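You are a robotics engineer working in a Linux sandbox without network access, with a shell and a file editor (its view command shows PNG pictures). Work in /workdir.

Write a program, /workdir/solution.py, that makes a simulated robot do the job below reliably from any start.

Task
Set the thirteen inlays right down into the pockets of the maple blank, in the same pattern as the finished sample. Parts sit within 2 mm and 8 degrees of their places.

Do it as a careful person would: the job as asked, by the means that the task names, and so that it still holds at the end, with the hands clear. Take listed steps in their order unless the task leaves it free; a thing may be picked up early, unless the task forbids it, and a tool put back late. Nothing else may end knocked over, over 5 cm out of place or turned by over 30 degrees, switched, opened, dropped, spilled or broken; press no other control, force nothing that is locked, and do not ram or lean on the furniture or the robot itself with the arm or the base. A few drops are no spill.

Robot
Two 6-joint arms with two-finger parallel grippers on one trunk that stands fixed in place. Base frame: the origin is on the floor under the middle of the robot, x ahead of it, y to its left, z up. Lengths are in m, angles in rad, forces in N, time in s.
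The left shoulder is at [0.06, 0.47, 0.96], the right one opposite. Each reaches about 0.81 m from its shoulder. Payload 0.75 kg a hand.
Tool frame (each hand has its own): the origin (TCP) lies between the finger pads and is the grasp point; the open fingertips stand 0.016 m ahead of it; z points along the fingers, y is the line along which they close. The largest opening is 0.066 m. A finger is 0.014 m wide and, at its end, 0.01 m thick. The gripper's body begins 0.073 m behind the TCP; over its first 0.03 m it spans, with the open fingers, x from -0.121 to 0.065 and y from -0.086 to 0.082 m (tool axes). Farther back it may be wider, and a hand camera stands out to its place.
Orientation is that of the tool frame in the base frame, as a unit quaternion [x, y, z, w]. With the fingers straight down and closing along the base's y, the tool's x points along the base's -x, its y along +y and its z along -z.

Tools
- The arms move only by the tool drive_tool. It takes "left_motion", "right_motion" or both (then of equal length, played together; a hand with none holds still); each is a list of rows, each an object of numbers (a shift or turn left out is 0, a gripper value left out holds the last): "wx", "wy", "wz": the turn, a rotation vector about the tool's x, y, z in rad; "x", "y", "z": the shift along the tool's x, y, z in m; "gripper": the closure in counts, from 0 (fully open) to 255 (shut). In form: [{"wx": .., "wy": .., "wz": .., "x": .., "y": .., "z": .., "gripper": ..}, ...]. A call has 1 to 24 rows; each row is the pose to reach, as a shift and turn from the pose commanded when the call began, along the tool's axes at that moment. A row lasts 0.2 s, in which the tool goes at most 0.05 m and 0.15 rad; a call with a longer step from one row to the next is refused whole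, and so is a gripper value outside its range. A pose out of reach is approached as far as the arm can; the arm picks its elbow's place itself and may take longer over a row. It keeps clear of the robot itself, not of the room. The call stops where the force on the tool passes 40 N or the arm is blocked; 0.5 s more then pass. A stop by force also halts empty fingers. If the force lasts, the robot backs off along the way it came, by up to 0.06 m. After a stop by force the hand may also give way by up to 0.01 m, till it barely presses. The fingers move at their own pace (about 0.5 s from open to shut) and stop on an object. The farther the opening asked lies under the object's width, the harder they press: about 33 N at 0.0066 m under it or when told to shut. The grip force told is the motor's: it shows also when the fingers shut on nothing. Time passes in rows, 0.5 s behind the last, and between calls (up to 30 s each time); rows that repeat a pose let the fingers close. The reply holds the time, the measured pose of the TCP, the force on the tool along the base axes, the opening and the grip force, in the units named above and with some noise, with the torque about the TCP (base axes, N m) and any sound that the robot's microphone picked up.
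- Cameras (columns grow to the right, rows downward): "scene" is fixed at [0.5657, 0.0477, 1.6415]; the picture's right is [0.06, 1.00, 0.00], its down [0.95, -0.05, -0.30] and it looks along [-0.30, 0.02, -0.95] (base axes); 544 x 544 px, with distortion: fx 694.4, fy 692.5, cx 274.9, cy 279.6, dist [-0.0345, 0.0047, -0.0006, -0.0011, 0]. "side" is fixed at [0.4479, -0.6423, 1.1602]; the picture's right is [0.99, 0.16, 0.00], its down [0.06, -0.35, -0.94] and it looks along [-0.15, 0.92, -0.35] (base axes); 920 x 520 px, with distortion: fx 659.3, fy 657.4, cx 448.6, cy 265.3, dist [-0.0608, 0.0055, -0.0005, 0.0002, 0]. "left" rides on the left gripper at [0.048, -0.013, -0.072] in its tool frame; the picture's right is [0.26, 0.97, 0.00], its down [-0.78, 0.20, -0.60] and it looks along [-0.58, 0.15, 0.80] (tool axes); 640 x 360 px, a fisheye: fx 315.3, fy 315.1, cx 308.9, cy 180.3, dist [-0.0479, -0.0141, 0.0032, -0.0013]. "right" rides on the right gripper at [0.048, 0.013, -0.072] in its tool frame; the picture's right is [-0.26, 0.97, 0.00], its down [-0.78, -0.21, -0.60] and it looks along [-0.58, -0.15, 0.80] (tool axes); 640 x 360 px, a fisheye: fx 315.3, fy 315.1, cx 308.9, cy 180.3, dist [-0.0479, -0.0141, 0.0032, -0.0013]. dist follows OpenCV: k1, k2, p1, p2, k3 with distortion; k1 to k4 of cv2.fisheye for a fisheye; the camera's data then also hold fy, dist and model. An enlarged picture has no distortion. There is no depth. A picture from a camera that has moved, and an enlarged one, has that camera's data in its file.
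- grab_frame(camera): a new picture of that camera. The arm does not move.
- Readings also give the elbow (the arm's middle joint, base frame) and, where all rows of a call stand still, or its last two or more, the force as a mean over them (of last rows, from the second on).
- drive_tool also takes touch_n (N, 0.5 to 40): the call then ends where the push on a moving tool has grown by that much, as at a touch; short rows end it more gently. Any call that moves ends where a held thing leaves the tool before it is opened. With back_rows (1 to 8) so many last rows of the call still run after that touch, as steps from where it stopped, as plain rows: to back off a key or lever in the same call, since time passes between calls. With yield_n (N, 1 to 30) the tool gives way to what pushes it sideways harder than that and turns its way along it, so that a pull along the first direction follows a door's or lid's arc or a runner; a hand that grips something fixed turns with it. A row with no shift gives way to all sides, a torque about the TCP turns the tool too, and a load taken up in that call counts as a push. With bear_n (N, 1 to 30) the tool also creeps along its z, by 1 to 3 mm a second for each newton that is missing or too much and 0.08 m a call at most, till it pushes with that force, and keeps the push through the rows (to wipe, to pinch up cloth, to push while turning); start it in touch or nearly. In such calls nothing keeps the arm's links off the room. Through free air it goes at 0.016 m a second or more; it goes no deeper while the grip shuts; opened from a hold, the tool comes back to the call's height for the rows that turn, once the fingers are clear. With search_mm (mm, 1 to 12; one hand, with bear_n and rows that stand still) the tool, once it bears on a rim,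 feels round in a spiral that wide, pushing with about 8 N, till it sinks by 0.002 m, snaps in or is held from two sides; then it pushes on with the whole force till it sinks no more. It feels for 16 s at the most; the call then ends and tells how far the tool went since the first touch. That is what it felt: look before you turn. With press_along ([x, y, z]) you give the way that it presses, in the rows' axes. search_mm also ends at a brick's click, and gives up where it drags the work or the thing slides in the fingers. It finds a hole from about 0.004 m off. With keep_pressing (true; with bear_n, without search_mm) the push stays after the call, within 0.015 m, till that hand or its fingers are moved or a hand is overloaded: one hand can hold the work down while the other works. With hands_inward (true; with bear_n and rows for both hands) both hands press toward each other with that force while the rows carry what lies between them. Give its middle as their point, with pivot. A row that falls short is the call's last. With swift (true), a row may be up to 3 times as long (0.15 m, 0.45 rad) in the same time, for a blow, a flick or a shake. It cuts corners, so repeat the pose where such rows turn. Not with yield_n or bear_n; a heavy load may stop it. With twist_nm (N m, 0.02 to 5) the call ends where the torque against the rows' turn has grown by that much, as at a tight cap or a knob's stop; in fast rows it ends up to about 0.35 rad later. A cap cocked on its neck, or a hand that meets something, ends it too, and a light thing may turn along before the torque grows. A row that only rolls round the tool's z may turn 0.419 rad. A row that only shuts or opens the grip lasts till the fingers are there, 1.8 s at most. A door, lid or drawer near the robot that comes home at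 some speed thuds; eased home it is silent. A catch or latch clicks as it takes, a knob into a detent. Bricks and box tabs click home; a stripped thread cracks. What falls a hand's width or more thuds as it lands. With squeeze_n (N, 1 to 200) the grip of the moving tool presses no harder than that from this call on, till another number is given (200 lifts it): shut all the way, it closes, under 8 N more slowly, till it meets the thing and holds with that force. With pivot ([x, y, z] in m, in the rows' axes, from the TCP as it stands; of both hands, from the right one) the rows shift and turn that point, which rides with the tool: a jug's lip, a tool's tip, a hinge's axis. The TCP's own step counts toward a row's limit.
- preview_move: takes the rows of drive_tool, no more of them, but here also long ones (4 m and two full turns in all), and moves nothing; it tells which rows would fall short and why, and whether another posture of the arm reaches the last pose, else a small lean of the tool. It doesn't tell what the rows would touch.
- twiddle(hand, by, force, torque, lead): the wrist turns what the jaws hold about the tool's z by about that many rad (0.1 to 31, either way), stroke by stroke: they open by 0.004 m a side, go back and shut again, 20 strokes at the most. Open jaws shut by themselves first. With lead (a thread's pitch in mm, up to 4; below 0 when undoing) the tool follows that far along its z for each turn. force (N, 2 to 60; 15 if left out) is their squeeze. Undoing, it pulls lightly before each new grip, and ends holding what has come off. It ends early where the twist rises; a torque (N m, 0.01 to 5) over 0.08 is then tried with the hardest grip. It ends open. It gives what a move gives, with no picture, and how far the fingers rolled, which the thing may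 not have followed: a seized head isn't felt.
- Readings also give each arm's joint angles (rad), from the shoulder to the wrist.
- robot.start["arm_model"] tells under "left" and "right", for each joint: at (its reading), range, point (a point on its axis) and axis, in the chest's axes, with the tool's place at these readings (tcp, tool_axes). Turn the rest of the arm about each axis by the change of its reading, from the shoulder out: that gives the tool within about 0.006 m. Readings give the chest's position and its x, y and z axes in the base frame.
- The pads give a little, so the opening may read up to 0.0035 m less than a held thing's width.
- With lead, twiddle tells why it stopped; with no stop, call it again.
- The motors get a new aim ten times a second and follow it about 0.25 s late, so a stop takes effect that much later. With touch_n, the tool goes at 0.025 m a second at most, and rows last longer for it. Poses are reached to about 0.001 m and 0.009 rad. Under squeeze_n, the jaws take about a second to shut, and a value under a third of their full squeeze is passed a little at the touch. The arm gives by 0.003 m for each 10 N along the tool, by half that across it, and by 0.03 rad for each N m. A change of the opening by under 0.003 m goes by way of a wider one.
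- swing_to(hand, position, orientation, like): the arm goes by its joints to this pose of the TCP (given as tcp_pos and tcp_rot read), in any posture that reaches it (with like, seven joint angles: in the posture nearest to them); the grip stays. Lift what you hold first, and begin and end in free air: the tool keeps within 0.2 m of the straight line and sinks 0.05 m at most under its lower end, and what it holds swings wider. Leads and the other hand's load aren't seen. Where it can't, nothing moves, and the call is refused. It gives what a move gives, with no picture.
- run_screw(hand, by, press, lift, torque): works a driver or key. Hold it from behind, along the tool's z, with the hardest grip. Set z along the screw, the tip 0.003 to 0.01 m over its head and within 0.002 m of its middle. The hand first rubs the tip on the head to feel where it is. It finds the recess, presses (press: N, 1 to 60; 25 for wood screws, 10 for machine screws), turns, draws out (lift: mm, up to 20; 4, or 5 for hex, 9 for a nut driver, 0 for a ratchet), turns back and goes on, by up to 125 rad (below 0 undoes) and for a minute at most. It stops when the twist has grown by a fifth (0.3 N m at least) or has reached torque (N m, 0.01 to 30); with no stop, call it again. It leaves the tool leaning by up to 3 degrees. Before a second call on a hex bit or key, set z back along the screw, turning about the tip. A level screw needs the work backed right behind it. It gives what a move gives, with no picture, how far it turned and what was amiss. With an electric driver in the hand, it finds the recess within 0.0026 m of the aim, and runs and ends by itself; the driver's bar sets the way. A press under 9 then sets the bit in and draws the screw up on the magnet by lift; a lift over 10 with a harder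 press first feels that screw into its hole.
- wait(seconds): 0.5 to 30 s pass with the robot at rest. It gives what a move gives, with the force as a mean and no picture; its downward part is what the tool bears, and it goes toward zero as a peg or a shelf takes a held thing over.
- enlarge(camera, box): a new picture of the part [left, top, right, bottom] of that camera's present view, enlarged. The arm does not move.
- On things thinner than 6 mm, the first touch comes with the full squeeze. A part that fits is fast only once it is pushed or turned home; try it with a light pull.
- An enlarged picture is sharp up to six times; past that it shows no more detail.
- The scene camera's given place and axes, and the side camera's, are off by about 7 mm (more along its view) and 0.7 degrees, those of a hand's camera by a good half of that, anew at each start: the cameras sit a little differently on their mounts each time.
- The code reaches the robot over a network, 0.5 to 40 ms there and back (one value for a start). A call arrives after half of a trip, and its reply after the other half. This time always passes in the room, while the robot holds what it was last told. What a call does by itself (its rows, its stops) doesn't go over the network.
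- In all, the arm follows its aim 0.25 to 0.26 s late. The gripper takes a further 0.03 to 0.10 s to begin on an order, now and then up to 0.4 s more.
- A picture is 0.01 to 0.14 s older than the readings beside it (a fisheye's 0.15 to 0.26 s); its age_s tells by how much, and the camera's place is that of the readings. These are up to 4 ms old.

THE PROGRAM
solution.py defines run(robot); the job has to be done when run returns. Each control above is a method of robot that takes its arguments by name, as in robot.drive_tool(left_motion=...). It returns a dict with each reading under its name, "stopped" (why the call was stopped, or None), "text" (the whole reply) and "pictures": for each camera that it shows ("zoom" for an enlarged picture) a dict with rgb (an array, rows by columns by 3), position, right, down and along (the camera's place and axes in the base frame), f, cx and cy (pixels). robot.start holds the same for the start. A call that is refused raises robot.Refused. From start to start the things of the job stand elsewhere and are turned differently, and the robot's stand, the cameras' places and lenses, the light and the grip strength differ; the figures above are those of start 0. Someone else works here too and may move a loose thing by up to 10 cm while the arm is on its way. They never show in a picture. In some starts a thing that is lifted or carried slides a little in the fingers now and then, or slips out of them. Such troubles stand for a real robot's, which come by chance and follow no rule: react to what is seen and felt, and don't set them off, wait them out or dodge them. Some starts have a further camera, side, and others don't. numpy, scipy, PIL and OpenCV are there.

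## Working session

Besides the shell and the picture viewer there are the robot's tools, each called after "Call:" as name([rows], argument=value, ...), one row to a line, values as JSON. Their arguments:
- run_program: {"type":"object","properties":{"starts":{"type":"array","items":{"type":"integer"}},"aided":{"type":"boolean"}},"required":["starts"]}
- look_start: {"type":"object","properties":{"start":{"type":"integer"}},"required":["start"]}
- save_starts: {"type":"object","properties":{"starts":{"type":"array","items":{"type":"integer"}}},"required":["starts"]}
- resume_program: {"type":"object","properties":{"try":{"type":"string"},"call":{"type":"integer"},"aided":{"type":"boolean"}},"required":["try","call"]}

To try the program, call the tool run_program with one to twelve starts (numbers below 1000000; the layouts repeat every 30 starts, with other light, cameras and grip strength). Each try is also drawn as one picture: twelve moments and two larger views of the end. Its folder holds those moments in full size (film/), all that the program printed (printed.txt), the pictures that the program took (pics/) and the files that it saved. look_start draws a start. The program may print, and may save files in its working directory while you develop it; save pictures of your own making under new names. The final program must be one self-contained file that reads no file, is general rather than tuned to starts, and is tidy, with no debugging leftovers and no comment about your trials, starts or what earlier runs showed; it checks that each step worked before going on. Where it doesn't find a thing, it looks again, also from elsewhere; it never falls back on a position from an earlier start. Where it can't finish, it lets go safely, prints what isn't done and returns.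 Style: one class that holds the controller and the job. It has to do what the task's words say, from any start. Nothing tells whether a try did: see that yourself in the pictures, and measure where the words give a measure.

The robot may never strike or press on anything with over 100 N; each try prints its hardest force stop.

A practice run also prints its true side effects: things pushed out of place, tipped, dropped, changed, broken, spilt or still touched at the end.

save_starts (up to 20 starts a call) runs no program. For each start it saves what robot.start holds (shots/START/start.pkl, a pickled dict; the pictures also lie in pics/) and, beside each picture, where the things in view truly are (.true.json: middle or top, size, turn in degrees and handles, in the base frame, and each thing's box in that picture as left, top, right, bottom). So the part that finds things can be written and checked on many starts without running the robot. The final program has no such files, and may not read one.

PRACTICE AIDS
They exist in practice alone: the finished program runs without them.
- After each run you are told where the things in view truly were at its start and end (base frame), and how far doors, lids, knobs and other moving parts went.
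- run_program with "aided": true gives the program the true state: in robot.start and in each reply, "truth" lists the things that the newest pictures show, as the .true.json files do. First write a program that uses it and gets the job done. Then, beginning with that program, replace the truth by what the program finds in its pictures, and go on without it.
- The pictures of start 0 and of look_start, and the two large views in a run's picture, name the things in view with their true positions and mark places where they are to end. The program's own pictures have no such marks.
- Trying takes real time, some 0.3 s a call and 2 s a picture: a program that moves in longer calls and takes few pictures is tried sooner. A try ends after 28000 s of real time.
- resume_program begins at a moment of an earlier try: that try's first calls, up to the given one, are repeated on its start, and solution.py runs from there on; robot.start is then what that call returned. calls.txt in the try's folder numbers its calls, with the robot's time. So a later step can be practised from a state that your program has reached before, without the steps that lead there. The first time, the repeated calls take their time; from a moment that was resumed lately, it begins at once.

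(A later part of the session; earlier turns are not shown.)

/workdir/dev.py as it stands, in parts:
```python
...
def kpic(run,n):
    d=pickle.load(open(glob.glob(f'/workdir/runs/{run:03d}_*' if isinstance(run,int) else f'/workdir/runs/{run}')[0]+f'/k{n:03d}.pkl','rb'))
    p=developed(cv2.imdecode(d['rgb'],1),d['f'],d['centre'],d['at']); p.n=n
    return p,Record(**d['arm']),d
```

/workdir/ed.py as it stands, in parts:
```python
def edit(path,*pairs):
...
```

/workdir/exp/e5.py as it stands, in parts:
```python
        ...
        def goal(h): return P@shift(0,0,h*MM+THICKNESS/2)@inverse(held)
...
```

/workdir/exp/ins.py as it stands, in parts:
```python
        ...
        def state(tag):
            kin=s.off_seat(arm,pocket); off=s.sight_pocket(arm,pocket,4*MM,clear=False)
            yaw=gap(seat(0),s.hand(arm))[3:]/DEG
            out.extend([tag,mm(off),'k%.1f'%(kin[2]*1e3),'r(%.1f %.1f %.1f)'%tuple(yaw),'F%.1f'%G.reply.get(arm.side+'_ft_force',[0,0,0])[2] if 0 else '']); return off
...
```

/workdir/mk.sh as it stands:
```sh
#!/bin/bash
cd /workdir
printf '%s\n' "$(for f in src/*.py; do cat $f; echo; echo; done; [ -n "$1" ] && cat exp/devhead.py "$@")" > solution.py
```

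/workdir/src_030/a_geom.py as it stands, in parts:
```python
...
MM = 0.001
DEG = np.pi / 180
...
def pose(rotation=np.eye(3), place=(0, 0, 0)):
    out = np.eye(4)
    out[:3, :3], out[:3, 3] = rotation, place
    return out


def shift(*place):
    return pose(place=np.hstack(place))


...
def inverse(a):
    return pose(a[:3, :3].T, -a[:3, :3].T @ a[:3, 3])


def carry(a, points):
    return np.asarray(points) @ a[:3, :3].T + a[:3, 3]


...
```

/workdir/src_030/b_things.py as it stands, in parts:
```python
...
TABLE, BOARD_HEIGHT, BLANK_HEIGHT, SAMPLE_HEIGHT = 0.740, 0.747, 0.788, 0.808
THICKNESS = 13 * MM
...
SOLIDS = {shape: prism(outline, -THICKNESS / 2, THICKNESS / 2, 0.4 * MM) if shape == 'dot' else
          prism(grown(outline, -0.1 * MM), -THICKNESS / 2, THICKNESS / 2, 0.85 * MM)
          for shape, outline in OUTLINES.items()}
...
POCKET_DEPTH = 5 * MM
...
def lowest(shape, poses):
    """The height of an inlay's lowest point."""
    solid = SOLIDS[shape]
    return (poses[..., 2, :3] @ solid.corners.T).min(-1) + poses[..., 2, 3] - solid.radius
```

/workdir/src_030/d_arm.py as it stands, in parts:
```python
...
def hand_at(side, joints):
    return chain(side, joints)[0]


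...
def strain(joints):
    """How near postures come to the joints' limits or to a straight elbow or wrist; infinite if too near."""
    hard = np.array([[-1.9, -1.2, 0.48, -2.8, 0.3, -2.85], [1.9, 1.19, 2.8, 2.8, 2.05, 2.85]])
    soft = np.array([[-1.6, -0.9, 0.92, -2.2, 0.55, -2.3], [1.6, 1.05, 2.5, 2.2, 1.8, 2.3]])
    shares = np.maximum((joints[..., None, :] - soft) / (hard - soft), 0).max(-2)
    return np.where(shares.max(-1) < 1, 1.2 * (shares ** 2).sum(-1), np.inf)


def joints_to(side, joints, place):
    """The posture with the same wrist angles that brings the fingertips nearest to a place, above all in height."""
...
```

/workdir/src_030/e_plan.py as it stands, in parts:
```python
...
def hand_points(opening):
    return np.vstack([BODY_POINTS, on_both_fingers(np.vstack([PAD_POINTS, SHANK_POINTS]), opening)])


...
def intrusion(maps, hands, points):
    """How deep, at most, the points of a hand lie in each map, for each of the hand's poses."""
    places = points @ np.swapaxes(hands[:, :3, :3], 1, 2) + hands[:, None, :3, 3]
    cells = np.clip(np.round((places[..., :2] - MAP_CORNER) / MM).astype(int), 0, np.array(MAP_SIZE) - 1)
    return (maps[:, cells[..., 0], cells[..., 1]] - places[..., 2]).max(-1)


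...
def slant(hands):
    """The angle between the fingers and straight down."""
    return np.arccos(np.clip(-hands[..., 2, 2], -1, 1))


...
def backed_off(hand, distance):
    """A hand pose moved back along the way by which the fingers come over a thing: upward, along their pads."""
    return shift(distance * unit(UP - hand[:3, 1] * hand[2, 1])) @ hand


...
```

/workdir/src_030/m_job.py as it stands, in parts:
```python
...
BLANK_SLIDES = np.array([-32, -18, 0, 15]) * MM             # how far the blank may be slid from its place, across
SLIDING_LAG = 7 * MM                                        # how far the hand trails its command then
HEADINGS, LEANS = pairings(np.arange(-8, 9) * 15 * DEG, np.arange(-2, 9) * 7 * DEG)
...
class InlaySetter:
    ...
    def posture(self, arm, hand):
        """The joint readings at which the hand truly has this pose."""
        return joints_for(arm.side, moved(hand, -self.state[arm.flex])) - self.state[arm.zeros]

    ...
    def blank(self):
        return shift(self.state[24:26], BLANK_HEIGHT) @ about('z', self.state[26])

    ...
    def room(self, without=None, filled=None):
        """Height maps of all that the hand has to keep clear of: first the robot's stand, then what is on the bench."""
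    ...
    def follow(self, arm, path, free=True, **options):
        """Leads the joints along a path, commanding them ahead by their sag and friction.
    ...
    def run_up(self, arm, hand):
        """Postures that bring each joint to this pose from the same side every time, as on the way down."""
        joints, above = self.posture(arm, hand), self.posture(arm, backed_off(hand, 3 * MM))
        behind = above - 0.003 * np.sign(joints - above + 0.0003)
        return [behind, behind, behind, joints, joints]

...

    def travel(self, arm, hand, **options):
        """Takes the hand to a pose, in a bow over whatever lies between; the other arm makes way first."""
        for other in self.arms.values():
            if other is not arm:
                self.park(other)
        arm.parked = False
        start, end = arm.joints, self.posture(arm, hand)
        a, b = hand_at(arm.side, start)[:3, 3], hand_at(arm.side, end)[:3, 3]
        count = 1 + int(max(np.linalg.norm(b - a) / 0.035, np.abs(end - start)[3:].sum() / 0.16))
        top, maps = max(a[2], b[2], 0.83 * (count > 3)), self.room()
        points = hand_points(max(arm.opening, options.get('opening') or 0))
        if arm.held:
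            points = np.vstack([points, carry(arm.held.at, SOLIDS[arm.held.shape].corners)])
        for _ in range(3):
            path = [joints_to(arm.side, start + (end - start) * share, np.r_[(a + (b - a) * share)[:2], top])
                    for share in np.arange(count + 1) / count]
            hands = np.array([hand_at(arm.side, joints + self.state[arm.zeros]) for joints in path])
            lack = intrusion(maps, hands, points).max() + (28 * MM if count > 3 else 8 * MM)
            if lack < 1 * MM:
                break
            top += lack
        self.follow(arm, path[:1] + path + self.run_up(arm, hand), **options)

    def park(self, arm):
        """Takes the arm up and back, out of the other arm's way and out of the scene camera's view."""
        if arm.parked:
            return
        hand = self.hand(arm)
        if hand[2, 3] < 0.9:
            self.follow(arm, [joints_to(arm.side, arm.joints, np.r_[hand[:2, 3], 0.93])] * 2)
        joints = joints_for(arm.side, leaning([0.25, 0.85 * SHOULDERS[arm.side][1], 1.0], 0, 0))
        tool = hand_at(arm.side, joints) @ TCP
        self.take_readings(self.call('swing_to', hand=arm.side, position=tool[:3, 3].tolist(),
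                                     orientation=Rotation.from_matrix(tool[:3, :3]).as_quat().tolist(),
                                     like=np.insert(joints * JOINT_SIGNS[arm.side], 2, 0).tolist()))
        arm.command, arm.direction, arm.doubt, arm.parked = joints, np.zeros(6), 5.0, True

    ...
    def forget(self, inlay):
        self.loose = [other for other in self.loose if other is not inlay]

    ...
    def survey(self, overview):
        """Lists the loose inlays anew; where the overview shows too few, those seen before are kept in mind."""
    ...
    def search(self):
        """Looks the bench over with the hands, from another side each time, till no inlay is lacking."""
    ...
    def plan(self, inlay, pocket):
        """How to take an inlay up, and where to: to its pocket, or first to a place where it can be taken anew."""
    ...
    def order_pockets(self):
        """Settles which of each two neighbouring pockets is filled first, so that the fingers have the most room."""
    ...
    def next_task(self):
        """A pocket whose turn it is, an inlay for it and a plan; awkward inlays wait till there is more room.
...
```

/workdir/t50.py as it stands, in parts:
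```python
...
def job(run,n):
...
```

```bash
cd /workdir && cat src/e_plan.py; sed -n 1010,1300p src/m_job.py
```

```text
# ---------------------------------------------------------------- room for the hand

MAP_CORNER, MAP_SIZE, MAP_MARGINS = np.array([0.0, -0.7]), (1000, 1400), (1, 3, 6)
BODY_BOXES = [((-30, 38), (-88, 88), (-135, -87)), ((-123, -26), (-28, 28), (-175, -100)),
              ((34, 67), (-28, 28), (-125, -80)), ((-42, 44), (-42, 42), (-260, -135))]
BODY_POINTS = np.array([(x, y, z) for xs, ys, zs in BODY_BOXES for z in zs
                        for x in np.linspace(*xs, 6) for y in np.linspace(*ys, 2 + (ys[1] - ys[0]) // 14)]) * MM
PAD_POINTS = np.array([(across * PAD_HALF_WIDTH, out * PAD_THICKNESS, -back * MM) for back in (0, 3, 6, 10, 14)
                       for across in (-1, -0.5, 0, 0.5, 1) for out in (0, 0.5, 1) if not back or abs(across) == 1])
SHANK_POINTS = np.array([(3.8 + across * min(5 + 0.34 * back, 28), out, -back) for back in (18, 24, 32, 42, 54, 70, 87)
                         for across in (-1, -0.5, 0, 0.5, 1) for out in (0, min(2 + 0.45 * back, 30))]) * MM


def on_both_fingers(points, opening):
    points = points + [0, opening / 2, 0]
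    return np.vstack([points, points * [1, -1, 1]])


def hand_points(opening):
    return np.vstack([BODY_POINTS, on_both_fingers(np.vstack([PAD_POINTS, SHANK_POINTS]), opening)])


def height_maps(things):
    """Maps of how high things, each given by its corners, stand on the table: one for each margin round them."""
    maps = np.full((len(MAP_MARGINS), *MAP_SIZE), TABLE, np.float32)
    for corners in sorted(things, key=lambda corners: corners[:, 2].max()):
        hull = cv2.convexHull(np.round((corners[:, :2] - MAP_CORNER) / MM)[:, ::-1].astype(np.int32))
        for heights, margin in zip(maps, MAP_MARGINS):
            cv2.fillConvexPoly(heights, hull, corners[:, 2].max())
            cv2.polylines(heights, [hull], True, corners[:, 2].max(), 2 * margin - 1)
    return maps


def intrusion(maps, hands, points):
    """How deep, at most, the points of a hand lie in each map, for each of the hand's poses."""
    places = points @ np.swapaxes(hands[:, :3, :3], 1, 2) + hands[:, None, :3, 3]
    cells = np.clip(np.round((places[..., :2] - MAP_CORNER) / MM).astype(int), 0, np.array(MAP_SIZE) - 1)
    return (maps[:, cells[..., 0], cells[..., 1]] - places[..., 2]).max(-1)


def crowding(maps, hands, width, opening):
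    """A cost for how closely the hand, open or shut on that width, comes to things; infinite if it strikes them."""
    points = np.vstack([hand_points(opening), on_both_fingers(PAD_POINTS, width)])
    tight, near, wide = np.maximum(intrusion(maps, hands, points), 0) / MM
    return np.where(tight < 2.5, 1.5 * tight + 0.3 * np.minimum(near, 4) + 0.1 * np.minimum(wide, 4), np.inf)


def box(outline, at, top):
    return np.c_[carry(at, np.c_[outline, np.zeros(len(outline))])[:, :2], np.full(len(outline), top)]


# ---------------------------------------------------------------- grasps

# The ways to pinch each shape from the side: the hand's heading in degrees, and a cost for pinching corners.
PINCHES = {'dot': [(0, 0)],
           'bar': [(0, 0), (90, 0.3)],
           'diamond': [(57.3, 0), (-57.3, 0), (0, 4), (90, 3)],
           'lozenge': [(90, 0), (39.3, 0.2), (-39.3, 0.2), (0, 4)],
           'arrow': [(90, 0), (-90, 0), (0, 1.2), (180, 1.2)]}
SPINS = {shape: np.array([about('z', 2 * np.pi * k / count) for k in range(count)])
         for shape, count in (('dot', 24), ('bar', 2), ('diamond', 2), ('lozenge', 2), ('arrow', 1))}
SYMMETRIES = {shape: np.concatenate([spins, spins @ about('y', np.pi)]) for shape, spins in SPINS.items()}
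TOPPLING = {shape: np.arctan2((outline * side_normals(outline)).sum(1).min(), THICKNESS / 2)
            for shape, outline in OUTLINES.items()}


def grasps_for(shape):
    """Poses of the hand in the inlay's frame, each with the width that it grips and a cost.

    The first kind leaves the part free that goes into the pocket. The second keeps the pads off the floor both
    when the inlay lies on its side and when it stands. The third holds it by its top and bottom. Rolling the
    hand off a grasp has a price, which is high where a finger could rise off the arrow's point.
    """
    rows, middle = [], shift(0, -3 * MM * (shape == 'arrow'), 0)
    for heading, cost in PINCHES[shape]:
        frame = (middle if abs(heading) == 90 else pose()) @ about('z', heading * DEG)
        along, across = ((OUTLINES[shape] - frame[:2, 3]) @ frame[:2, :2]).T
        width, pointed = np.ptp(across).round(4), shape == 'arrow' and abs(heading) != 90
        depths = ((3.5 * MM, 0, 0.1),) if pointed else ((1 * MM, 0, 0.1), (1 * MM, 1.5 * MM, 0.5))
        for lean in np.arange(-90, 91, 6) * DEG:
            way, rise, run = np.sign(lean), PAD_HALF_WIDTH * abs(np.sin(lean)), PAD_HALF_WIDTH * np.cos(lean)
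            if abs(lean) < 62 * DEG:
                rows.append((frame @ leaning([way * rise, 0, rise + 0.3 * MM], 0, lean), width, cost))
            for depth, back, extra in depths if abs(lean) > 28 * DEG else ():
                tip = [way * min(depth, (way * along).max() - 1.3 * MM - run), 0, max(-1 * MM, rise - 5.2 * MM)]
                rows.append((frame @ leaning(tip, 0, lean) @ shift(0, 0, -back), width, cost + extra))
    for way in np.arange(1 if shape == 'dot' else 24) * 15 * DEG:
        frame = middle @ about('z', way) @ about('x', np.pi / 2)
        overlap = -((OUTLINES[shape] - frame[:2, 3]) @ frame[:2, 2]).min()
        rows += [(frame @ shift(0, 0, -back), THICKNESS, cost) for back, cost in ((0, 0.5), (2.5 * MM, 1.3))
                 if overlap - back > 3.4 * MM]
    hands, widths, costs = map(np.array, zip(*rows))
    return Record(hands=hands, widths=widths, costs=costs,
                  roll_prices=np.where((widths > 20 * MM) & (shape == 'arrow'), 200, 18))


GRASPS = {shape: grasps_for(shape) for shape in OUTLINES}


def laid(shape, at, floor):
    """An inlay's pose, raised or lowered so that it touches a floor of this height."""
    return shift(0, 0, floor - lowest(shape, at)) @ at


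def foot(at):
    """The middle of the lower face of an inlay that stands about upright."""
    return at[:3, 3] - THICKNESS / 2 * np.sign(at[2, 2]) * at[:3, 2]


def slant(hands):
    """The angle between the fingers and straight down."""
    return np.arccos(np.clip(-hands[..., 2, 2], -1, 1))


def tipped(shape, poses, axes, angle):
    """An inlay's poses, each turned about its axis, with the lowest point kept at its height."""
    out = poses.copy()
    out[..., :3, :3] = Rotation.from_rotvec(axes * angle).as_matrix() @ poses[..., :3, :3]
    out[..., 2, 3] += lowest(shape, poses) - lowest(shape, out)
    return out


def backed_off(hand, distance):
    """A hand pose moved back along the way by which the fingers come over a thing: upward, along their pads."""
    return shift(distance * unit(UP - hand[:3, 1] * hand[2, 1])) @ hand


def unlike(shape, a, b):
    """The angle between two attitudes of an inlay, its symmetries aside."""
    traces = np.trace((inverse(a) @ b @ SYMMETRIES[shape])[:, :3, :3], axis1=1, axis2=2)
    return np.arccos(np.clip((traces.max() - 1) / 2, -1, 1))


def apart(one, other):
    return np.linalg.norm(one.pose[:3, 3] - other.pose[:3, 3])


def clashing(one, other):
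    """Whether two sightings of inlays take up the same room, so that only one of them can be true."""
    core = carry(other.pose, SOLIDS[other.shape].points / 2)
    return apart(one, other) < 12 * MM or clearance(SOLIDS[one.shape], one.pose, core).min() < 0


def on_blank(inlay):
    return inlay.pose[2, 3] > BLANK_HEIGHT - POCKET_DEPTH


def kind_of(inlay):
    return inlay.colour, inlay.shape


def name(inlay):
    return ' '.join(kind_of(inlay))


def alike(one, other):
    return kind_of(one) == kind_of(other) and clashing(one, other)


# ---------------------------------------------------------------- the way into a pocket

def hooks_for(shape):
    """The ways to enter with one corner first: the tilt that dips it, and the direction into the pocket's corner."""
    outline = OUTLINES[shape]
    if shape == 'dot':
        ways = [(way, 1.2 * way) for way in ring(1, 12)]
    else:
        sides = np.stack([np.roll(outline, 1, 0) - outline, np.roll(outline, -1, 0) - outline], 1)
        ways = zip(unit(-np.linalg.inv(sides).sum(-1)), grown(outline, 1.0) - outline)
    return [Record(tilt=angle * np.r_[-down[1], down[0], 0], down=np.r_[down, 0], pull=np.r_[pull, 0], cost=cost)
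            for down, pull in ways for angle, cost in ((13 * DEG, 0), (8 * DEG, 1))]


HOOKS = {shape: hooks_for(shape) for shape in OUTLINES}


def in_pocket(shape, tilt, aside=np.zeros(3), height=0.0):
    """An inlay's pose in the frame of its seat: tilted, shifted aside, and this high over the pocket's floor."""
    return laid(shape, shift(aside - 5 * MM * UP) @ turn(tilt) @ shift(5 * MM * UP), height - THICKNESS / 2)


def way_in(shape, hook, last_tilt, aim, rows=np.arange(23)):
    """The poses, in the frame of its seat, through which an inlay is led into its pocket.

    It comes down tilted, dips one corner into the pocket, draws that against the walls and is righted there.
    Meanwhile it is led off by aim, because the soft arm slides outward when it bears on something.
    """
    shares = np.interp(rows, [1, 7, 19], [1.5, 1.2, 0])
    pulls = np.interp(rows, [7, 12, 18, 21], [-1.2, 2.5, 2.5, 0]) * MM
    leads = np.interp(rows, [5, 7, 18, 21], [0, 1, 1, 0])
    heights = np.interp(rows, [1, 5, 7, 12, 19], [12, 5, 1.5, 1.5, -2]) * MM
    tilts = last_tilt + np.outer(shares, hook.tilt - last_tilt)
    return np.array([in_pocket(shape, tilt, pull * hook.pull + lead * aim, height)
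                     for tilt, pull, lead, height in zip(tilts, pulls, leads, heights)])
        """How the right inlay sits in a pocket, by a picture in which the blank has been fitted."""
        seat, (colour, shape), bodies = self.seat(pocket), self.kind(pocket), picture.bodies
        picture.bodies = [(solid, at) for solid, at in bodies if np.linalg.norm(at[:3, 3] - seat[:3, 3]) > 5 * MM]
        picture.bodies += self.seated(self.done - {pocket})
        variance = scatter([0.5 * MM, 0.5 * MM, 3 * MM], [5 * DEG, 5 * DEG, 2 * DEG])
        fit = refit_inlay(picture, Record(colour=colour, shape=shape), seat, variance, 3 * MM, BLANK_HEIGHT + 1 * MM)
        picture.bodies, off = bodies, gap(seat, fit.pose)
        aside, tilt = np.linalg.norm(off[:2]), np.linalg.norm(off[3:])
        near = fit.support > 0.8 and fit.coloured > 0.5 and aside < 2.5 * MM and -1.2 * MM < off[2] < 6 * MM
        home = near and aside < 1 * MM and off[2] < 1.2 * MM and tilt < 4 * DEG
        return Record(home=home, surely_home=home and self.rim_is_bare(picture, pocket), pose=fit.pose,
                      proud=near and not home and tilt < 20 * DEG)

    def rim_is_bare(self, picture, pocket):
        """Whether wood shows all round a set inlay; one that stands on the rim can look set from one side."""
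        shape, at = POCKETS[pocket]
        rim = carry(self.blank @ at, flat_edges(grown(OUTLINES[shape], 2.5 * MM), 0, 0).points)
        rim = rim[~hidden(rim, picture.at[:3, 3], self.seated(self.done | {pocket}) + picture.bodies, 0.8 * MM)]
        if not len(rim):
            return False
        light, tint = (sample(image, pixels(picture, rim)) for image in
                       (picture.light, paint(picture, self.colours[pocket])))
        return ((light < 0.6 * np.percentile(light, 80)) | (tint > 0.5)).sum() < 8

    def check(self, pockets, heading):
        """Looks slantwise at neighbouring pockets, from this heading, and judges each."""
        middle = pockets[len(pockets) // 2]
        arm, picture = self.view(self.seat(middle)[:3, 3], 0.135, 0.12, heading=heading, lean=25 * DEG)
        block(picture, self.seated(set(pockets) - self.done))
        self.require_blank(arm, picture, middle, 4 * MM)
        return [self.judge(picture, k) for k in pockets]

    def press_home(self, pocket, at):
        """Presses with the shut fingertips on an inlay that stands proud; one on the rim is dragged off it."""
        top = carry(self.seat(pocket), THICKNESS / 2 * UP)
        astray = (foot(at) - foot(self.seat(pocket))) * [1, 1, 0]
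        hands = np.array([leaning(top, heading, lean) @ shift(-PAD_HALF_WIDTH * np.sign(lean), 0, 0)
                          for heading, lean in zip(HEADINGS, LEANS)])
        arm, hand = self.best_hand(self.room(filled=[]), hands, 0.1 * HEADINGS ** 2, 0, 0)
        relative = inverse(self.blank) @ hand
        self.travel(arm, shift(0, 0, 16 * MM) @ self.blank @ relative, opening=0, squeeze_n=SQUEEZE)
        self.fit_blank(arm, self.look(arm, top, 0.14), pocket, 5 * MM)
        hand = shift(0, 0, 3 * MM) @ self.blank @ relative
        self.settle(arm, shift(0, 0, 5 * MM) @ hand, 1.5 * MM)
        self.press(arm, hand, np.minimum(np.linspace(-3, 12, 22), 8) * MM,
                   drag=-2 * astray * (np.linalg.norm(astray) > 1.4 * MM))
        self.withdraw(arm, 14 * MM)

    def confirm(self, pocket):
        """Looks, and presses if need be, till an inlay is right down; otherwise it counts as loose again."""
        self.done.discard(pocket)
        homes, misses, self.unchecked = 0, 0, None
        for heading in (0, 0.7, -0.7, 0.35):
            verdict, = self.check([pocket], heading)
            homes, misses = (homes + 1) * verdict.home, misses + (not verdict.home and not verdict.proud)
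            if verdict.surely_home or homes == 2:
                return self.done.add(pocket)
            if misses == 3 or heading == 0.35:
                break
            if verdict.proud:
                self.press_home(pocket, verdict.pose)
        colour, shape = self.kind(pocket)
        self.presume(colour, shape, shift(0, 0, 3 * MM) @ self.seat(pocket), 0.4)
        raise Mishap(f'the {colour} {shape} does not sit in its pocket')

    def review(self):
        """Looks over all the inlays that have been set, and sees to those that are no longer right down."""
        for group in ((0, 1, 2), (3, 4, 5), (6,), (7, 8, 9), (10, 11, 12)):
            pockets = [k for k in group if k in self.done and k not in self.reviewed]
            for pocket, verdict in zip(pockets, self.check(pockets, -0.3) if pockets else ()):
                if not verdict.surely_home:
                    self.failures[pocket] += 1
                    self.confirm(pocket)
                self.reviewed.add(pocket)

    # ------------------------------------------------------------ the whole job

    def take(self, inlay, pocket, plan):
        """Has a close look at an inlay and takes it up; returns the plan by which it did so."""
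        try:
            inlay = self.inspect(inlay, plan)
            plan = self.plan(inlay, pocket)
            hemmed_in = plan.cost > AWKWARD and self.setbacks_with(inlay) and not on_blank(inlay)
            if hemmed_in and self.make_room(inlay, pocket, plan):
                inlay = self.inspect(inlay, self.plan(inlay, pocket))
                plan = self.plan(inlay, pocket)
            self.pick(inlay, plan)
        except Mishap:
            self.setbacks.append(inlay)
            raise
        return plan

    def fill(self, pocket, inlay, plan):
        """Takes an inlay to its pocket, by way of a resting place where it has to be gripped anew."""
        for _ in range(4):
            plan = self.take(inlay, pocket, plan)
            if plan.goal.pocket is not None:
                self.reviewed.clear()
                self.failures[pocket] += 1
                self.insert(plan.arm, pocket, plan.end)
                self.confirm(pocket)
                self.failures[pocket] -= 1
                self.searches = 0
                return
            inlay = self.set_down(plan.arm, plan.end)
        self.failures[pocket] += 1
        raise Mishap(f'the {name(inlay)} cannot be turned the right way')

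    def stray(self):
        """A loose inlay that lies on the blank and is worth a try, if there is one."""
        return next((inlay for k in self.open_pockets() for inlay in self.candidates(self.kind(k))[0]
                     if on_blank(inlay) and self.setbacks_with(inlay) < MOST_SETBACKS / 2), None)

    def clear_blank(self, inlay):
        """Takes a stray inlay off the blank; a neighbour that hems it in is taken out first."""
        try:
            inlay = self.inspect(inlay, self.clearing(inlay))
            pocket = self.blocking_neighbour(inlay)
            if pocket is not None:
                self.done.remove(pocket)
                self.unchecked = pocket
                self.lay_aside(self.set_inlay(pocket))
                inlay = self.inspect(inlay, self.clearing(inlay))
            self.lay_aside(inlay)
        except Mishap:
            self.setbacks.append(inlay)
            raise

    def free_hands(self):
        """Lifts the hands clear, and sets down what they still hold."""
        for arm in self.arms.values():
            if arm.held and arm.opening < 3 * MM:
                arm.held = None
            if not arm.parked and arm.command is not None:
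                self.withdraw(arm, 20 * MM, opening=None if arm.held else arm.opening + 4 * MM)
            if arm.held:
                self.set_down(arm)

    def prepare(self):
        """Finds the blank, measures the arms against it, and reads the pattern."""
        self.find_blank()
        for arm in self.arms.values():
            self.calibrate(arm)
        if np.linalg.norm(gap(self.bench, self.blank)[:2]) < 25 * MM:
            self.bench = self.blank
        overview = self.learn_pattern()
        self.order_pockets()
        self.survey(overview)

    def advance(self):
        """Does the next step of the job; returns whether there was one."""
        if self.troubled:
            self.free_hands()
            if self.unchecked is not None:
                self.confirm(self.unchecked)
            if self.earlier:
                self.survey(self.overview())
            self.troubled = False
        if not self.earlier:
            self.prepare()
        stray = self.stray()
        if stray:
            self.clear_blank(stray)
            return True
        task = self.next_task()
        if task.cost > OUT_OF_TURN and self.lacking() and self.searches < min(task.cost / 6, MOST_SEARCHES):
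            self.search()
        elif np.isfinite(task.cost):
            self.fill(task.pocket, task.inlay, task.plan)
        elif self.done - self.reviewed:
            self.review()
        else:
            return False
        return True

    def note(self, trouble):
        print(f'Looking again: {trouble}.')

    def run(self):
        mishaps = 0
        while mishaps < (MOST_MISHAPS if self.earlier else 4):
            try:
                if not self.advance():
                    break
            except Mishap as trouble:
                self.note(trouble)
                mishaps, self.troubled = mishaps + 1, True
        self.leave()

    def leave(self):
        """Takes the hands away and tells how far the job has got."""
        for step in (self.free_hands, self.free_hands, self.park_both):
            try:
                step()
            except Mishap as trouble:
                self.note(trouble)
        missing = [f'{self.colours[k] or "the"} {POCKETS[k][0]} (pocket {k + 1} from the right)'
                   for k in range(len(POCKETS)) if k not in self.done]
        print('Not set: ' + ', '.join(missing) if missing else 'All thirteen inlays are set.')


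def run(robot):
    InlaySetter(robot).run()
```

```bash
cd /workdir && cp -r src src_032 && cat > /tmp/e1.py <<'E'
from ed import edit
s=open('src/m_job.py').read()
old=s[s.index("    def travel(self"):s.index("    def park(self")]
new='''    def level_way(self, arm, maps, points, start, end):
        """Postures that lead from over one posture to over another, at a height that keeps these points clear."""
        a, b = hand_at(arm.side, start)[:3, 3], hand_at(arm.side, end)[:3, 3]
        step = (24 if arm.held else 35) * MM
        count = 1 + int(max(np.linalg.norm(b - a) / step, np.abs(end - start)[3:].sum() / 0.16))
        least, margin = (0, 16 * MM) if arm.held else (0.83, 28 * MM) if count > 3 else (0, 8 * MM)
        top = max(a[2], b[2], least)
        for _ in range(3):
            path = [joints_to(arm.side, start + (end - start) * share, np.r_[(a + (b - a) * share)[:2], top])
                    for share in np.arange(count + 1) / count]
            hands = np.array([hand_at(arm.side, joints + self.state[arm.zeros]) for joints in path])
            lack = intrusion(maps, hands, points).max() + margin
            if lack < 1 * MM:
                break
            top += lack
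        return path[:1] + path

    def detour(self, arm, start, end):
        """The postures at which a carried inlay joins and leaves its lane, low along the front of the blank."""
        ends = carry(inverse(self.blank), [hand_at(arm.side, joints)[:3, 3] for joints in (start, end)])
        if np.linalg.norm((ends[1] - ends[0])[:2]) < 25 * MM:
            return []
        return [joints_to(arm.side, joints, carry(self.blank, [LANE, y, BOARD_HEIGHT + THICKNESS - BLANK_HEIGHT]))
                for joints, (x, y, _) in zip((start, end), ends) if x > LANE]

    def travel(self, arm, hand, **options):
        """Takes the hand to a pose, over whatever lies between; the other arm makes way first.

        An inlay is carried slowly and low, so that it does not bounce far if it slips out.
        """
        for other in self.arms.values():
            if other is not arm:
                self.park(other)
        arm.parked = False
        stops, maps = [arm.joints, self.posture(arm, hand)], self.room()
        points = hand_points(max(arm.opening, options.get('opening') or 0))
        if arm.held:
            points = np.vstack([points, carry(arm.held.at, SOLIDS[arm.held.shape].corners)])
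            stops[1:1], maps = self.detour(arm, *stops), maps.clip(BOARD_HEIGHT + THICKNESS)
        path = [joints for ends in zip(stops, stops[1:]) for joints in self.level_way(arm, maps, points, *ends)]
        self.follow(arm, path + self.run_up(arm, hand), **options)

'''
edit('src/m_job.py',old,new,
"SLIDING_LAG = 7 * MM ","LANE = -70 * MM                                             # where inlays are carried along, across from the blank\nSLIDING_LAG = 7 * MM ")
E
PYTHONPATH=. python3 /tmp/e1.py; cat exp/none.py exp/devhead.py | head -120; cat t50.py; head -50 dry3.py
```

```text
# ======================================================================= development hooks
import pickle, time, functools, traceback, os
np.set_printoptions(precision=4,suppress=True,linewidth=200)
def show(six): return '[%s |%s]'%(' '.join('%.1f'%x for x in six[:3]*1000),' '.join('%.1f'%x for x in six[3:]/DEG))
def mm(v): return '(%s)'%' '.join('%.1f'%x for x in np.asarray(v)*1000)
CALLS=open('calls.pkl','wb'); LOG=open('log.txt','w'); G=Record(n=0,clock=0,calls=0,job=None,pic=None,reply=None)
def say(*a): print('%4d %5.0f'%(G.calls,G.clock),*a,file=LOG,flush=True)
def overlay(p,f,good=(0,255,0)):
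    if not hasattr(p,'im') or not hasattr(f,'edges'): return
    for q,h in zip(project(p,carry(f.at,f.edges.points)),f.hits):
        if np.abs(q).max()<5000: cv2.circle(p.im,tuple(np.round(q*16).astype(int)),12,good if h>0.4 else (255,0,255),-1,cv2.LINE_AA,4)
    cv2.imwrite('v%03d.jpg'%p.n,p.im)
def keep(p,**more):
    G.n+=1; p.n=G.n; G.pic=p; j=G.job
    pickle.dump(dict(rgb=cv2.imencode('.png',p.rgb)[1],f=p.f,centre=p.centre,at=p.at,blank=j.blank,board=j.board,bench=j.bench,sample=j.sample,done=set(j.done),call=G.calls,**more),open('k%03d.pkl'%p.n,'wb'))
    p.im=np.clip(255*(p.rgb[:,:,::-1]/255.)**0.7,0,255).astype(np.uint8); cv2.imwrite('v%03d.jpg'%p.n,p.im)
def tilt_of(T): return np.degrees(np.arccos(min(1,abs(T[2,2]))))
def told(x): return '%s %s %s t%.0f y%.0f s%.2f'%(x.colour,x.shape,mm(x.pose[:3,3]),tilt_of(x.pose),np.degrees(np.arctan2(x.pose[1,0],x.pose[0,0])),x.support)
class Spy:
    def __init__(s,robot): s.r=robot; s.start=robot.start; s.Refused=robot.Refused
    def __getattr__(s,name):
        def call(**k):
            r=getattr(s.r,name)(**k); G.calls+=1; G.clock=r.get('clock',G.clock); G.reply=r
            for side,arm in G.job.arms.items() if G.job else ():
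                if side+'_joint angles' in r and (side+'_motion' in k or k.get('camera')==side or k.get('hand')==side):
                    import sys; fr=sys._getframe(1); names=[]
                    while fr and len(names)<4:
                        if fr.f_code.co_name not in ('new','send','follow','<genexpr>'): names.append(fr.f_code.co_name)
                        fr=fr.f_back
                    q=np.array(r[side+'_joint angles'])[[0,1,3,4,5,6]]*JOINT_SIGNS[side]
                    pickle.dump(dict(n=G.calls,t=G.clock,name=name,who=names,side=side,q=q,F=r[side+'_ft_force'],T=r[side+'_ft_torque'],o=r[side+'_opening'],rows=k.get(side+'_motion'),cmd0=arm.command,hand=moved(hand_at(side,q+G.job.state[arm.zeros]),G.job.state[arm.flex]),stopped=r.get('stopped')),CALLS); CALLS.flush()
            if r.get('stopped') or 'search_mm' in k:
                say('  !',name,r.get('stopped'),[l for l in r['text'].split('\n') if not l.startswith(('left','right','chest','clock','stopped'))])
            elif name=='drive_tool':
                x=[l for l in r['text'].split('\n') if l.strip() and not l.startswith(('left','right','chest','clock','stopped'))]
                if x: say('  ~',x)
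            return r
        return call
def after(owner,name):
    def deco(hook):
        old=owner[name] if isinstance(owner,dict) else getattr(owner,name)
        def new(*a,**k):
            out=old(*a,**k); hook(out,*a,**k); return out
        owner.__setitem__(name,new) if isinstance(owner,dict) else setattr(owner,name,new)
    return deco
J=InlaySetter
@after(J,'look')
def _(p,s,arm,target,width): keep(p,arm={k:v for k,v in vars(arm).items() if k!='lens'})
@after(J,'overview')
def _(p,s): keep(p,arm={}); say('overview pic',p.n,'cast',p.cast)
@after(globals(),'fit_pose')
def _(f,p,*a,**k): G.fit=f; G.fits=getattr(G,'fits',[])[-4:]+[f]
@after(globals(),'refit_inlay')
def _(f,p,inlay,guess,*a,**k): f.guess=guess; G.refits=getattr(G,'refits',[])[-20:]+[f]
@after(J,'find_own_fingertips')
def _(ok,s,arm): overlay(G.pic,G.fit); say('fingertips',arm.side,ok,'%.2f'%G.fit.support,show(gap(CAMERA_MOUNTS[arm.side],arm.mount)))
@after(J,'learn')
def _(o,s,arm,spot,surprise,information): G.surprise=surprise
@after(J,'fit_blank')
def _(ok,s,arm,p,pocket,*a,**k): G.fit=G.fit if len(G.fits)<5 else max(G.fits,key=lambda f:f.evidence); overlay(p,G.fit,(255,255,0)); say('   blank pic',p.n,pocket,ok,'s%.2f n%d'%(G.fit.support,G.fit.count),show(G.surprise) if ok else '')
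_fb=J.fit_blank
def fit_blank(*a,**k): G.fits=[]; return _fb(*a,**k)
J.fit_blank=fit_blank
@after(J,'calibrate')
def _(o,s,arm): say('calibrated',arm.side,'cast',s.casts[arm.side],s.state[arm.zeros]/DEG,'blank',s.state[24:])
@after(J,'read_sample')
def _(o,s,p): say('sample',p.n,''.join((c or '?')[0] for c in s.colours),None if s.sample is None else twist(s.sample)[[0,1,5]])
@after(J,'note_inlays')
def _(found,s,p,*a):
    for f in found: overlay(p,f); say('   found pic',p.n,told(f))
@after(J,'plan')
def _(p,s,inlay,pocket):
    say('plan',pocket,told(inlay),'cost %.1f'%p.cost,*((p.arm.side,'w%.0f'%(p.width*1e3),'slant %.0f>%.0f'%(slant(p.hand)/DEG,slant(p.end@p.grasp)/DEG),'roll %.0f'%np.degrees(np.arcsin(p.hand[2,1])),'seat' if p.goal.pocket is not None else 'rest %s t%.0f'%(mm(p.end[:3,3]),tilt_of(p.end))) if np.isfinite(p.cost) else ()))
_track=J.refit_loose
def track(s,arm,picture,inlay,reach):
    G.refits=[]
    try: return _track(s,arm,picture,inlay,reach)
    finally: f=max(G.refits,key=lambda f:f.merit); overlay(G.pic,f); say('   track pic',G.pic.n,'s%.2f c%.2f n%d'%(f.support,f.coloured,f.count),show(gap(f.guess,f.pose)),'z %.1f'%(f.pose[2,3]*1e3))
J.refit_loose=track
@after(J,'set_fingers')
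def _(o,s,arm,opening,**k): say('   fingers %.1f -> %.1f'%(opening*1e3,arm.opening*1e3),'hand',mm(s.hand(arm)[:3,3]))
_held=J.refit_held
def refit_held(s,arm,p):
    before=arm.held.at; G.refits=[]; ok=_held(s,arm,p); H=s.hand(arm)@arm.held.at
    f=min(G.refits,key=lambda f:np.abs(f.pose-H).max()); overlay(p,f)
    say('   held pic',p.n,ok,'s%.2f c%.2f n%d'%(f.support,f.coloured,f.count),'first' if f is G.refits[0] else 'SLID(%.2f)'%G.refits[0].support,show(gap(before,arm.held.at)),'o%.1f'%(arm.opening*1e3)); return ok
J.refit_held=refit_held
@after(J,'sight_pocket')
def _(off,s,arm,pocket,reach,clear=True): say('  off' if clear else '  RESULT',mm(off if clear else G.R@off),'tilt %.1f'%tilt_of(s.hand(arm)@arm.held.at),'q',arm.joints.round(2))
@after(J,'judge')
def _(ok,s,p,pocket): f=G.refits[-1]; overlay(p,f); say('  '+('HOME' if ok.surely_home else 'HOME?' if ok.home else 'PROUD' if ok.proud else 'OUT'),pocket,'pic',p.n,'s%.2f c%.2f n%d'%(f.support,f.coloured,f.count),show(gap(f.guess,f.pose)))
@after(J,'press_home')
def _(o,s,pocket,at): say('  PRESSED',pocket,mm(foot(at)-foot(s.seat(pocket))))
@after(J,'enter')
def _(o,s,arm,way,hook,aim):
    seat=s.seat(way.goal.pocket); out=outward(arm.side,seat); o=out@seat[:3,:3]; G.R=np.array([out,np.cross(UP,out),UP])
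    say('  ENTER',arm.held.shape,way.goal.pocket,arm.side,'sl%.0f'%(slant(s.hand(arm))/DEG),'tilt%.0f'%(np.linalg.norm(hook.tilt)/DEG),'wend%.0f'%(np.linalg.norm(way.goal.tilt)/DEG),'down%.0f pull%.0f'%tuple(np.degrees(np.arccos(-unit(v)@o)) for v in (hook.down,hook.pull)),'aim',mm(G.R@aim),'F',(G.R@G.reply[arm.side+'_ft_force']).round(0))
@after(J,'press')
def _(o,s,arm,hand,depths,sway=0,drag=0): say('  PRESS sway%.1f'%(sway*1e3))
@after(J,'order_pockets')
def _(o,s): say('order',s.earlier)
@after(J,'assume_blank')
def _(o,s,at): say('assume blank',twist(at)[[0,1,5]])
@after(J,'survey')
def _(o,s,p): say('survey',len(s.loose),'lacking',s.lacking())
@after(J,'search')
def _(o,s): say('SEARCHED',s.searches,len(s.loose),'lacking',s.lacking())
def note(s,trouble): say('MISHAP',trouble); print('M%d'%G.calls,trouble)
J.note=note
def run(robot):
    G.job=J(Spy(robot)); t0=time.process_time()
    try: G.job.run()
    except Exception: say(traceback.format_exc()); raise
    say('END cpu %.0f'%(time.process_time()-t0))
@after(J,'clearing')
def _(p,s,inlay): say('clearing',inlay.shape,mm(inlay.pose[:3,3]),'t%.0f'%tilt_of(inlay.pose),'cost %.1f'%p.cost,*((p.arm.side,'w%.0f'%(p.width*1e3),'slant %.0f'%(slant(p.hand)/DEG),'roll %.0f'%np.degrees(np.arcsin(p.hand[2,1])),'t%.0f'%tilt_of(p.end)) if np.isfinite(p.cost) else ()))
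from dev import *
import re
class R: start=pickle.load(open(f'/workdir/shots/22/start.pkl','rb'))
def ctx(run):
    casts={}; zeros={}; cols=None
    for l in open(f'runs/{run}/log.txt'):
        m=re.search(r'calibrated (\w+) cast \[\s*(\S+)\s+(\S+)\s*\] \[(.*?)\]',l)
        if m: casts[m.group(1)]=np.array([float(m.group(2)),float(m.group(3))]); zeros[m.group(1)]=np.array(m.group(4).split(),float)*DEG
        m=re.search(r'sample \d+ (\w{13}) ',l)
        if m: cols=[dict(r='red',b='black',t='teal',p='purple')[c] for c in m.group(1)]
    return casts,zeros,cols
def job(run,n):
    casts,zeros,cols=ctx(run)
    j=InlaySetter(R); j.colours=cols
    p,a,d=kpic(run,n); j.state[24:]=twist(d['blank'])[[0,1,5]]; j.bench=d['bench']; j.board=d['board']; j.sample=d['sample']; j.done=d['done']; j.loose=[]
    for s in SIDES: j.state[j.arms[s].zeros]=zeros[s]
    arm=j.arms[a.side]; arm.mount=a.mount; arm.joints=a.joints; arm.opening=a.opening
    H=p.at@inverse(a.mount); j.state[arm.flex]=gap(hand_at(a.side,a.joints+j.state[arm.zeros]),H)
    j.variance[:]=0; j.variance[arm.flex,arm.flex]=np.diag(FLEX_SD**2)*4; j.doubt_blank(1*MM,.3*DEG)
    p.cast=casts[a.side]; block(p,fingers(H,a.opening))
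    return j,arm,p
if __name__=='__main__':
    j,arm,p=job('029_start296',176)
    x,=j.note_inlays(p)
    print('blank',twist(j.blank)[[0,1,5]],'bench',twist(j.bench)[[0,1,5]],'rel',carry(inverse(j.bench),x.pose[:3,3]),'sample',carry(inverse(j.bench),j.sample[:3,3]))
    def desc(p): return '%.1f'%p.cost+(' %s w%.0f sl%.0f'%(p.arm.side,p.width*1e3,slant(p.hand)/DEG) if np.isfinite(p.cost) else '')
    print('all',desc(j.clearing(x)))
    keep=list(NEIGHBOURS)
    for k in range(len(keep)):
        NEIGHBOURS[:]=keep[:k]+keep[k+1:]; print('without',k,desc(j.clearing(x)))
    NEIGHBOURS[:]=keep
    s=j.sample; j.sample=None; print('no sample',desc(j.clearing(x))); j.sample=s
    for d in (-18,-32,-45):
        j.state[24]+=d*MM; print('slide',d,desc(j.clearing(x))); j.state[24]-=d*MM
    for d in (-18,-32):
        j.state[25]+=d*MM; print('slide y',d,desc(j.clearing(x))); j.state[25]-=d*MM
src=open('/workdir/dry.py').read().split('r=R(); run(r)')[0]; exec(src)
r=R(); r.Refused=KeyError; j=InlaySetter(Spy(r)); Gd=Spy.__init__.__globals__['G']; Gd.job=j
j.state[24:]=[0.6,0,0.05]; j.bench=j.blank; j.park_both()
cnt=[0]
def sp(s,arm,pocket,reach,clear=True):
    cnt[0]+=not clear
    return s.off_seat(arm,pocket)*[1,1,0]+[0,0,(0.006,0.004,0.0045,0)[cnt[0]%4]]
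type(j).sight_pocket=sp
for pocket in range(13):
    arm=j.arms['right' if pocket<7 else 'left']; shape=POCKETS[pocket][0]; gr=GRASPS[shape]
    w=j.deliveries(j.room(),arm,shape,gr,j.seat_goals(pocket)); k=(w.costs+gr.costs).argmin(); at=inverse(gr.hands[k])
    arm.held=Record(colour='red',shape=shape,width=gr.widths[k],at=at,gripped=at,first=at)
    try: j.insert(arm,pocket,w.poses[k])
    except Mishap as e: print(e)
    j.done.add(pocket)
print(open('log.txt').read())
```

```bash
cd /workdir && ./mk.sh exp/none.py && cat dev.py | head -30; cat > t55.py <<'E'
from t50 import *
import sys
res=[]
for run in sys.argv[1:]:
    log=open(f'runs/{run}/log.txt').read()
    n=int(re.findall(r'found pic (\d+)',log)[14]) 
    ov=int(re.search(r'overview pic (\d+)',log).group(1))
    j,arm,p=job(run,n); j.done=set()
    po,_,_=kpic(run,ov); po.cast=np.array(re.search(r'overview pic \d+ cast \[(.*?)\]',log).group(1).split(),float)
    j.order_pockets(); j.survey(po)
    j.park=lambda a:None
    got=[]
    j.follow=lambda arm,path,**k: got.append(np.array(path))
    while True:
        t=j.next_task()
        if not np.isfinite(t.cost) or not np.isfinite(t.plan.cost): break
        pl=t.plan; arm=pl.arm; at=inverse(pl.hand)@t.inlay.pose@pl.spin
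        j.forget(t.inlay)
        arm.held=Record(colour='red',shape=t.inlay.shape,width=pl.width,at=at,gripped=at,first=at); arm.opening=pl.width
        arm.joints=j.posture(arm,backed_off(pl.hand,12*MM))
        seat=pl.goal.pocket is not None
        j.travel(arm,shift(0,0,POCKET_DEPTH+14*MM if seat else 18*MM)@pl.end@inverse(at))
        path=np.vstack([arm.joints,got[-1]])
        fine=np.vstack([np.linspace(a,b,6) for a,b in zip(path,path[1:])])
        H=np.array([hand_at(arm.side,q+j.state[arm.zeros]) for q in fine])
        pts=np.vstack([hand_points(pl.width),carry(at,SOLIDS[t.inlay.shape].corners)])
        I=intrusion(j.room(),H[6:],pts)
        z=lowest(t.inlay.shape,H@at)[::6]
        print(run,t.pocket,t.inlay.shape,'seat' if seat else 'rest',arm.side,'rows',len(path),'clear %.0f %.0f'%(-I[0].max()*1e3,-I[2].max()*1e3),'strain %.1f'%strain(path).max(),'slant %.0f'%(slant(H).max()/DEG),' '.join('%d'%(v*1e3-740) for v in z))
        arm.held=None; j.done.add(t.pocket)
E
python3 t55.py 031_start334 031_start340 031_start333 031_start336
```

```text
import glob, json, pickle, time, sys
for f in sorted(glob.glob('/workdir/src/*.py')): exec(compile(open(f).read(),f,'exec'))
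np.set_printoptions(precision=4,suppress=True,linewidth=200)
from mont import mont
def load(png):
    d=json.load(open(png[:-4]+'.json'))
    d={k:(np.array(v) if isinstance(v,list) else v) for k,v in d.items()}
    d['rgb']=cv2.imread(png)[:,:,::-1].copy()
    return d
def draw(pic,fits,scale=1,gain=1.0):
    im=np.clip(pic.rgb[:,:,::-1].astype(np.float32)*gain,0,255).astype(np.uint8)
    if scale!=1: im=cv2.resize(im,None,fx=scale,fy=scale,interpolation=cv2.INTER_CUBIC)
    for f in fits:
        if f is None or not hasattr(f,'edges'): continue
        for p,h in zip(project(pic,carry(f.at,f.edges.points)),f.hits):
            if np.abs(p).max()<5000: cv2.circle(im,tuple(np.round(((p+0.5)*scale-0.5)*16).astype(int)),14,(0,255,0) if h>0.4 else (255,0,255),-1,cv2.LINE_AA,4)
    return im
def show(six): return '[%s |%s]'%(' '.join('%6.2f'%x for x in six[:3]*1000),' '.join('%6.2f'%x for x in six[3:]/DEG))
def kpic(run,n):
    d=pickle.load(open(glob.glob(f'/workdir/runs/{run:03d}_*' if isinstance(run,int) else f'/workdir/runs/{run}')[0]+f'/k{n:03d}.pkl','rb'))
    p=developed(cv2.imdecode(d['rgb'],1),d['f'],d['centre'],d['at']); p.n=n
    return p,Record(**d['arm']),d
031_start334 0 arrow rest left rows 18 clear 20 20 strain 0.0 slant 6 11 35 35 35 35 35 36 36 36 36 37 37 37 30 30 30 25
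031_start334 2 bar seat right rows 29 clear 15 15 strain 0.0 slant 13 19 36 36 36 36 35 35 35 35 35 35 35 35 35 35 35 35 35 62 62 62 62 63 63 67 67 67 62
031_start334 1 dot seat right rows 26 clear 15 15 strain 0.1 slant 7 19 36 36 36 36 36 36 36 35 35 35 35 35 35 35 63 63 63 63 63 63 67 67 67 62
031_start334 4 bar seat right rows 37 clear 15 15 strain 0.2 slant 24 12 36 36 36 36 35 35 35 35 35 35 35 35 35 35 35 35 35 35 35 35 36 36 36 36 36 62 62 62 62 63 63 67 67 67 62
031_start334 3 diamond seat right rows 18 clear 15 15 strain 0.0 slant 19 19 35 35 35 35 35 35 62 62 62 63 63 63 67 67 67 62
031_start334 5 dot seat right rows 42 clear 15 15 strain 0.1 slant 30 19 37 37 36 36 36 36 36 36 36 36 36 36 36 36 36 36 36 36 36 36 36 36 35 35 35 35 35 35 35 35 63 63 63 63 63 63 67 67 67 62
031_start334 6 lozenge seat left rows 30 clear 15 15 strain 0.0 slant 24 11 35 35 35 35 35 35 35 35 35 35 35 35 36 36 36 37 37 37 62 62 62 63 63 63 67 67 67 61
031_start334 8 bar seat left rows 20 clear 15 15 strain 0.1 slant 7 18 36 36 36 36 35 35 35 35 62 62 62 62 63 63 67 67 67 61
031_start334 7 dot seat left rows 58 clear 14 14 strain 1.6 slant 24 11 70 70 70 71 70 70 70 70 35 35 35 35 35 35 35 35 35 35 35 35 35 35 35 35 35 35 35 35 35 35 35 35 35 35 35 35 35 35 36 36 36 36 37 36 36 36 63 63 63 63 63 63 63 63 63 61
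031_start334 10 bar seat left rows 26 clear 15 15 strain 0.0 slant 7 18 36 36 36 36 36 35 35 35 35 35 35 35 35 35 62 62 62 62 63 63 67 67 67 61
031_start334 9 diamond seat left rows 19 clear 15 15 strain 0.1 slant 9 18 35 35 36 35 35 35 35 62 62 62 62 63 63 67 67 67 61
031_start334 11 dot seat left rows 31 clear 14 12 strain 0.0 slant 8 19 36 36 36 36 36 36 36 36 36 36 36 35 35 35 35 35 35 35 35 64 64 64 64 64 64 67 67 67 62
031_start334 12 arrow rest left rows 34 clear 20 19 strain 0.1 slant 43 11 35 35 35 35 39 39 38 38 38 37 37 37 36 36 36 35 35 35 35 35 35 35 35 35 36 36 36 37 30 30 30 24
031_start340 2 bar seat right rows 47 clear 15 15 strain 0.1 slant 37 19 37 37 37 36 36 36 35 35 35 35 35 35 35 35 35 35 35 35 35 35 35 35 35 35 35 35 35 35 35 35 36 36 36 37 37 62 62 62 62 62 62 68 68 68 62
031_start340 1 dot seat right rows 35 clear 15 15 strain 0.0 slant 30 19 38 38 38 37 37 37 37 36 36 36 36 36 36 35 35 35 35 35 35 35 35 35 35 64 64 64 63 63 63 68 68 68 62
031_start340 0 arrow rest left rows 13 clear 20 16 strain 0.0 slant 19 18 35 35 35 35 35 35 34 30 30 30 24
031_start340 4 bar seat right rows 41 clear 15 15 strain 0.5 slant 48 12 37 37 37 37 37 37 37 37 37 37 36 36 36 36 36 35 35 35 35 35 35 35 35 35 35 35 35 35 35 63 63 62 62 62 62 65 65 65 62
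031_start340 3 diamond seat right rows 24 clear 15 15 strain 1.2 slant 38 19 36 36 36 36 36 36 35 35 35 35 35 63 63 63 62 62 62 62 68 68 68 62
031_start340 5 dot seat right rows 27 clear 15 15 strain 0.5 slant 43 19 39 39 39 38 38 38 37 37 36 36 36 36 35 35 64 64 64 64 64 64 64 68 68 68 62
031_start340 6 lozenge seat left rows 35 clear 15 15 strain 0.4 slant 50 11 40 40 40 40 40 40 40 40 40 39 39 39 39 38 38 37 37 36 36 36 35 35 35 62 62 62 63 63 63 67 67 67 61
031_start340 8 bar seat left rows 25 clear 15 15 strain 0.0 slant 37 11 36 36 37 37 37 37 36 36 36 36 35 35 35 63 63 63 63 63 63 67 67 67 61
031_start340 7 dot seat left rows 47 clear 14 14 strain 0.2 slant 37 19 43 43 43 42 42 42 42 42 42 42 42 42 42 42 42 42 42 42 41 41 40 40 39 38 38 37 37 36 36 36 35 35 35 35 64 64 64 63 63 63 63 67 67 67 61
031_start340 10 bar seat left rows 37 clear 15 15 strain 0.3 slant 31 18 41 41 41 40 40 40 39 39 39 39 39 39 39 39 38 38 38 37 37 36 36 35 35 35 35 63 63 63 63 63 63 67 67 67 61
031_start340 9 diamond seat left rows 20 clear 15 15 strain 0.6 slant 19 18 35 35 35 35 35 35 35 35 63 63 63 63 63 63 67 67 67 61
031_start340 11 dot seat left rows 22 clear 14 14 strain 0.0 slant 24 18 36 36 36 36 35 35 35 35 35 35 64 64 63 63 63 63 67 67 67 61
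031_start340 12 arrow seat left rows 36 clear 15 15 strain 0.4 slant 18 18 52 52 52 51 51 50 50 50 49 49 49 49 49 48 48 48 48 48 48 47 47 47 47 46 63 63 63 63 63 63 67 67 67 61Traceback (most recent call last):
  File "/workdir/t55.py", line 8, in <module>
    j,arm,p=job(run,n); j.done=set()
            ~~~^^^^^^^
  File "/workdir/t50.py", line 17, in job
    arm=j.arms[a.side]; arm.mount=a.mount; arm.joints=a.joints; arm.opening=a.opening
               ^^^^^^
AttributeError: 'types.SimpleNamespace' object has no attribute 'side'
```

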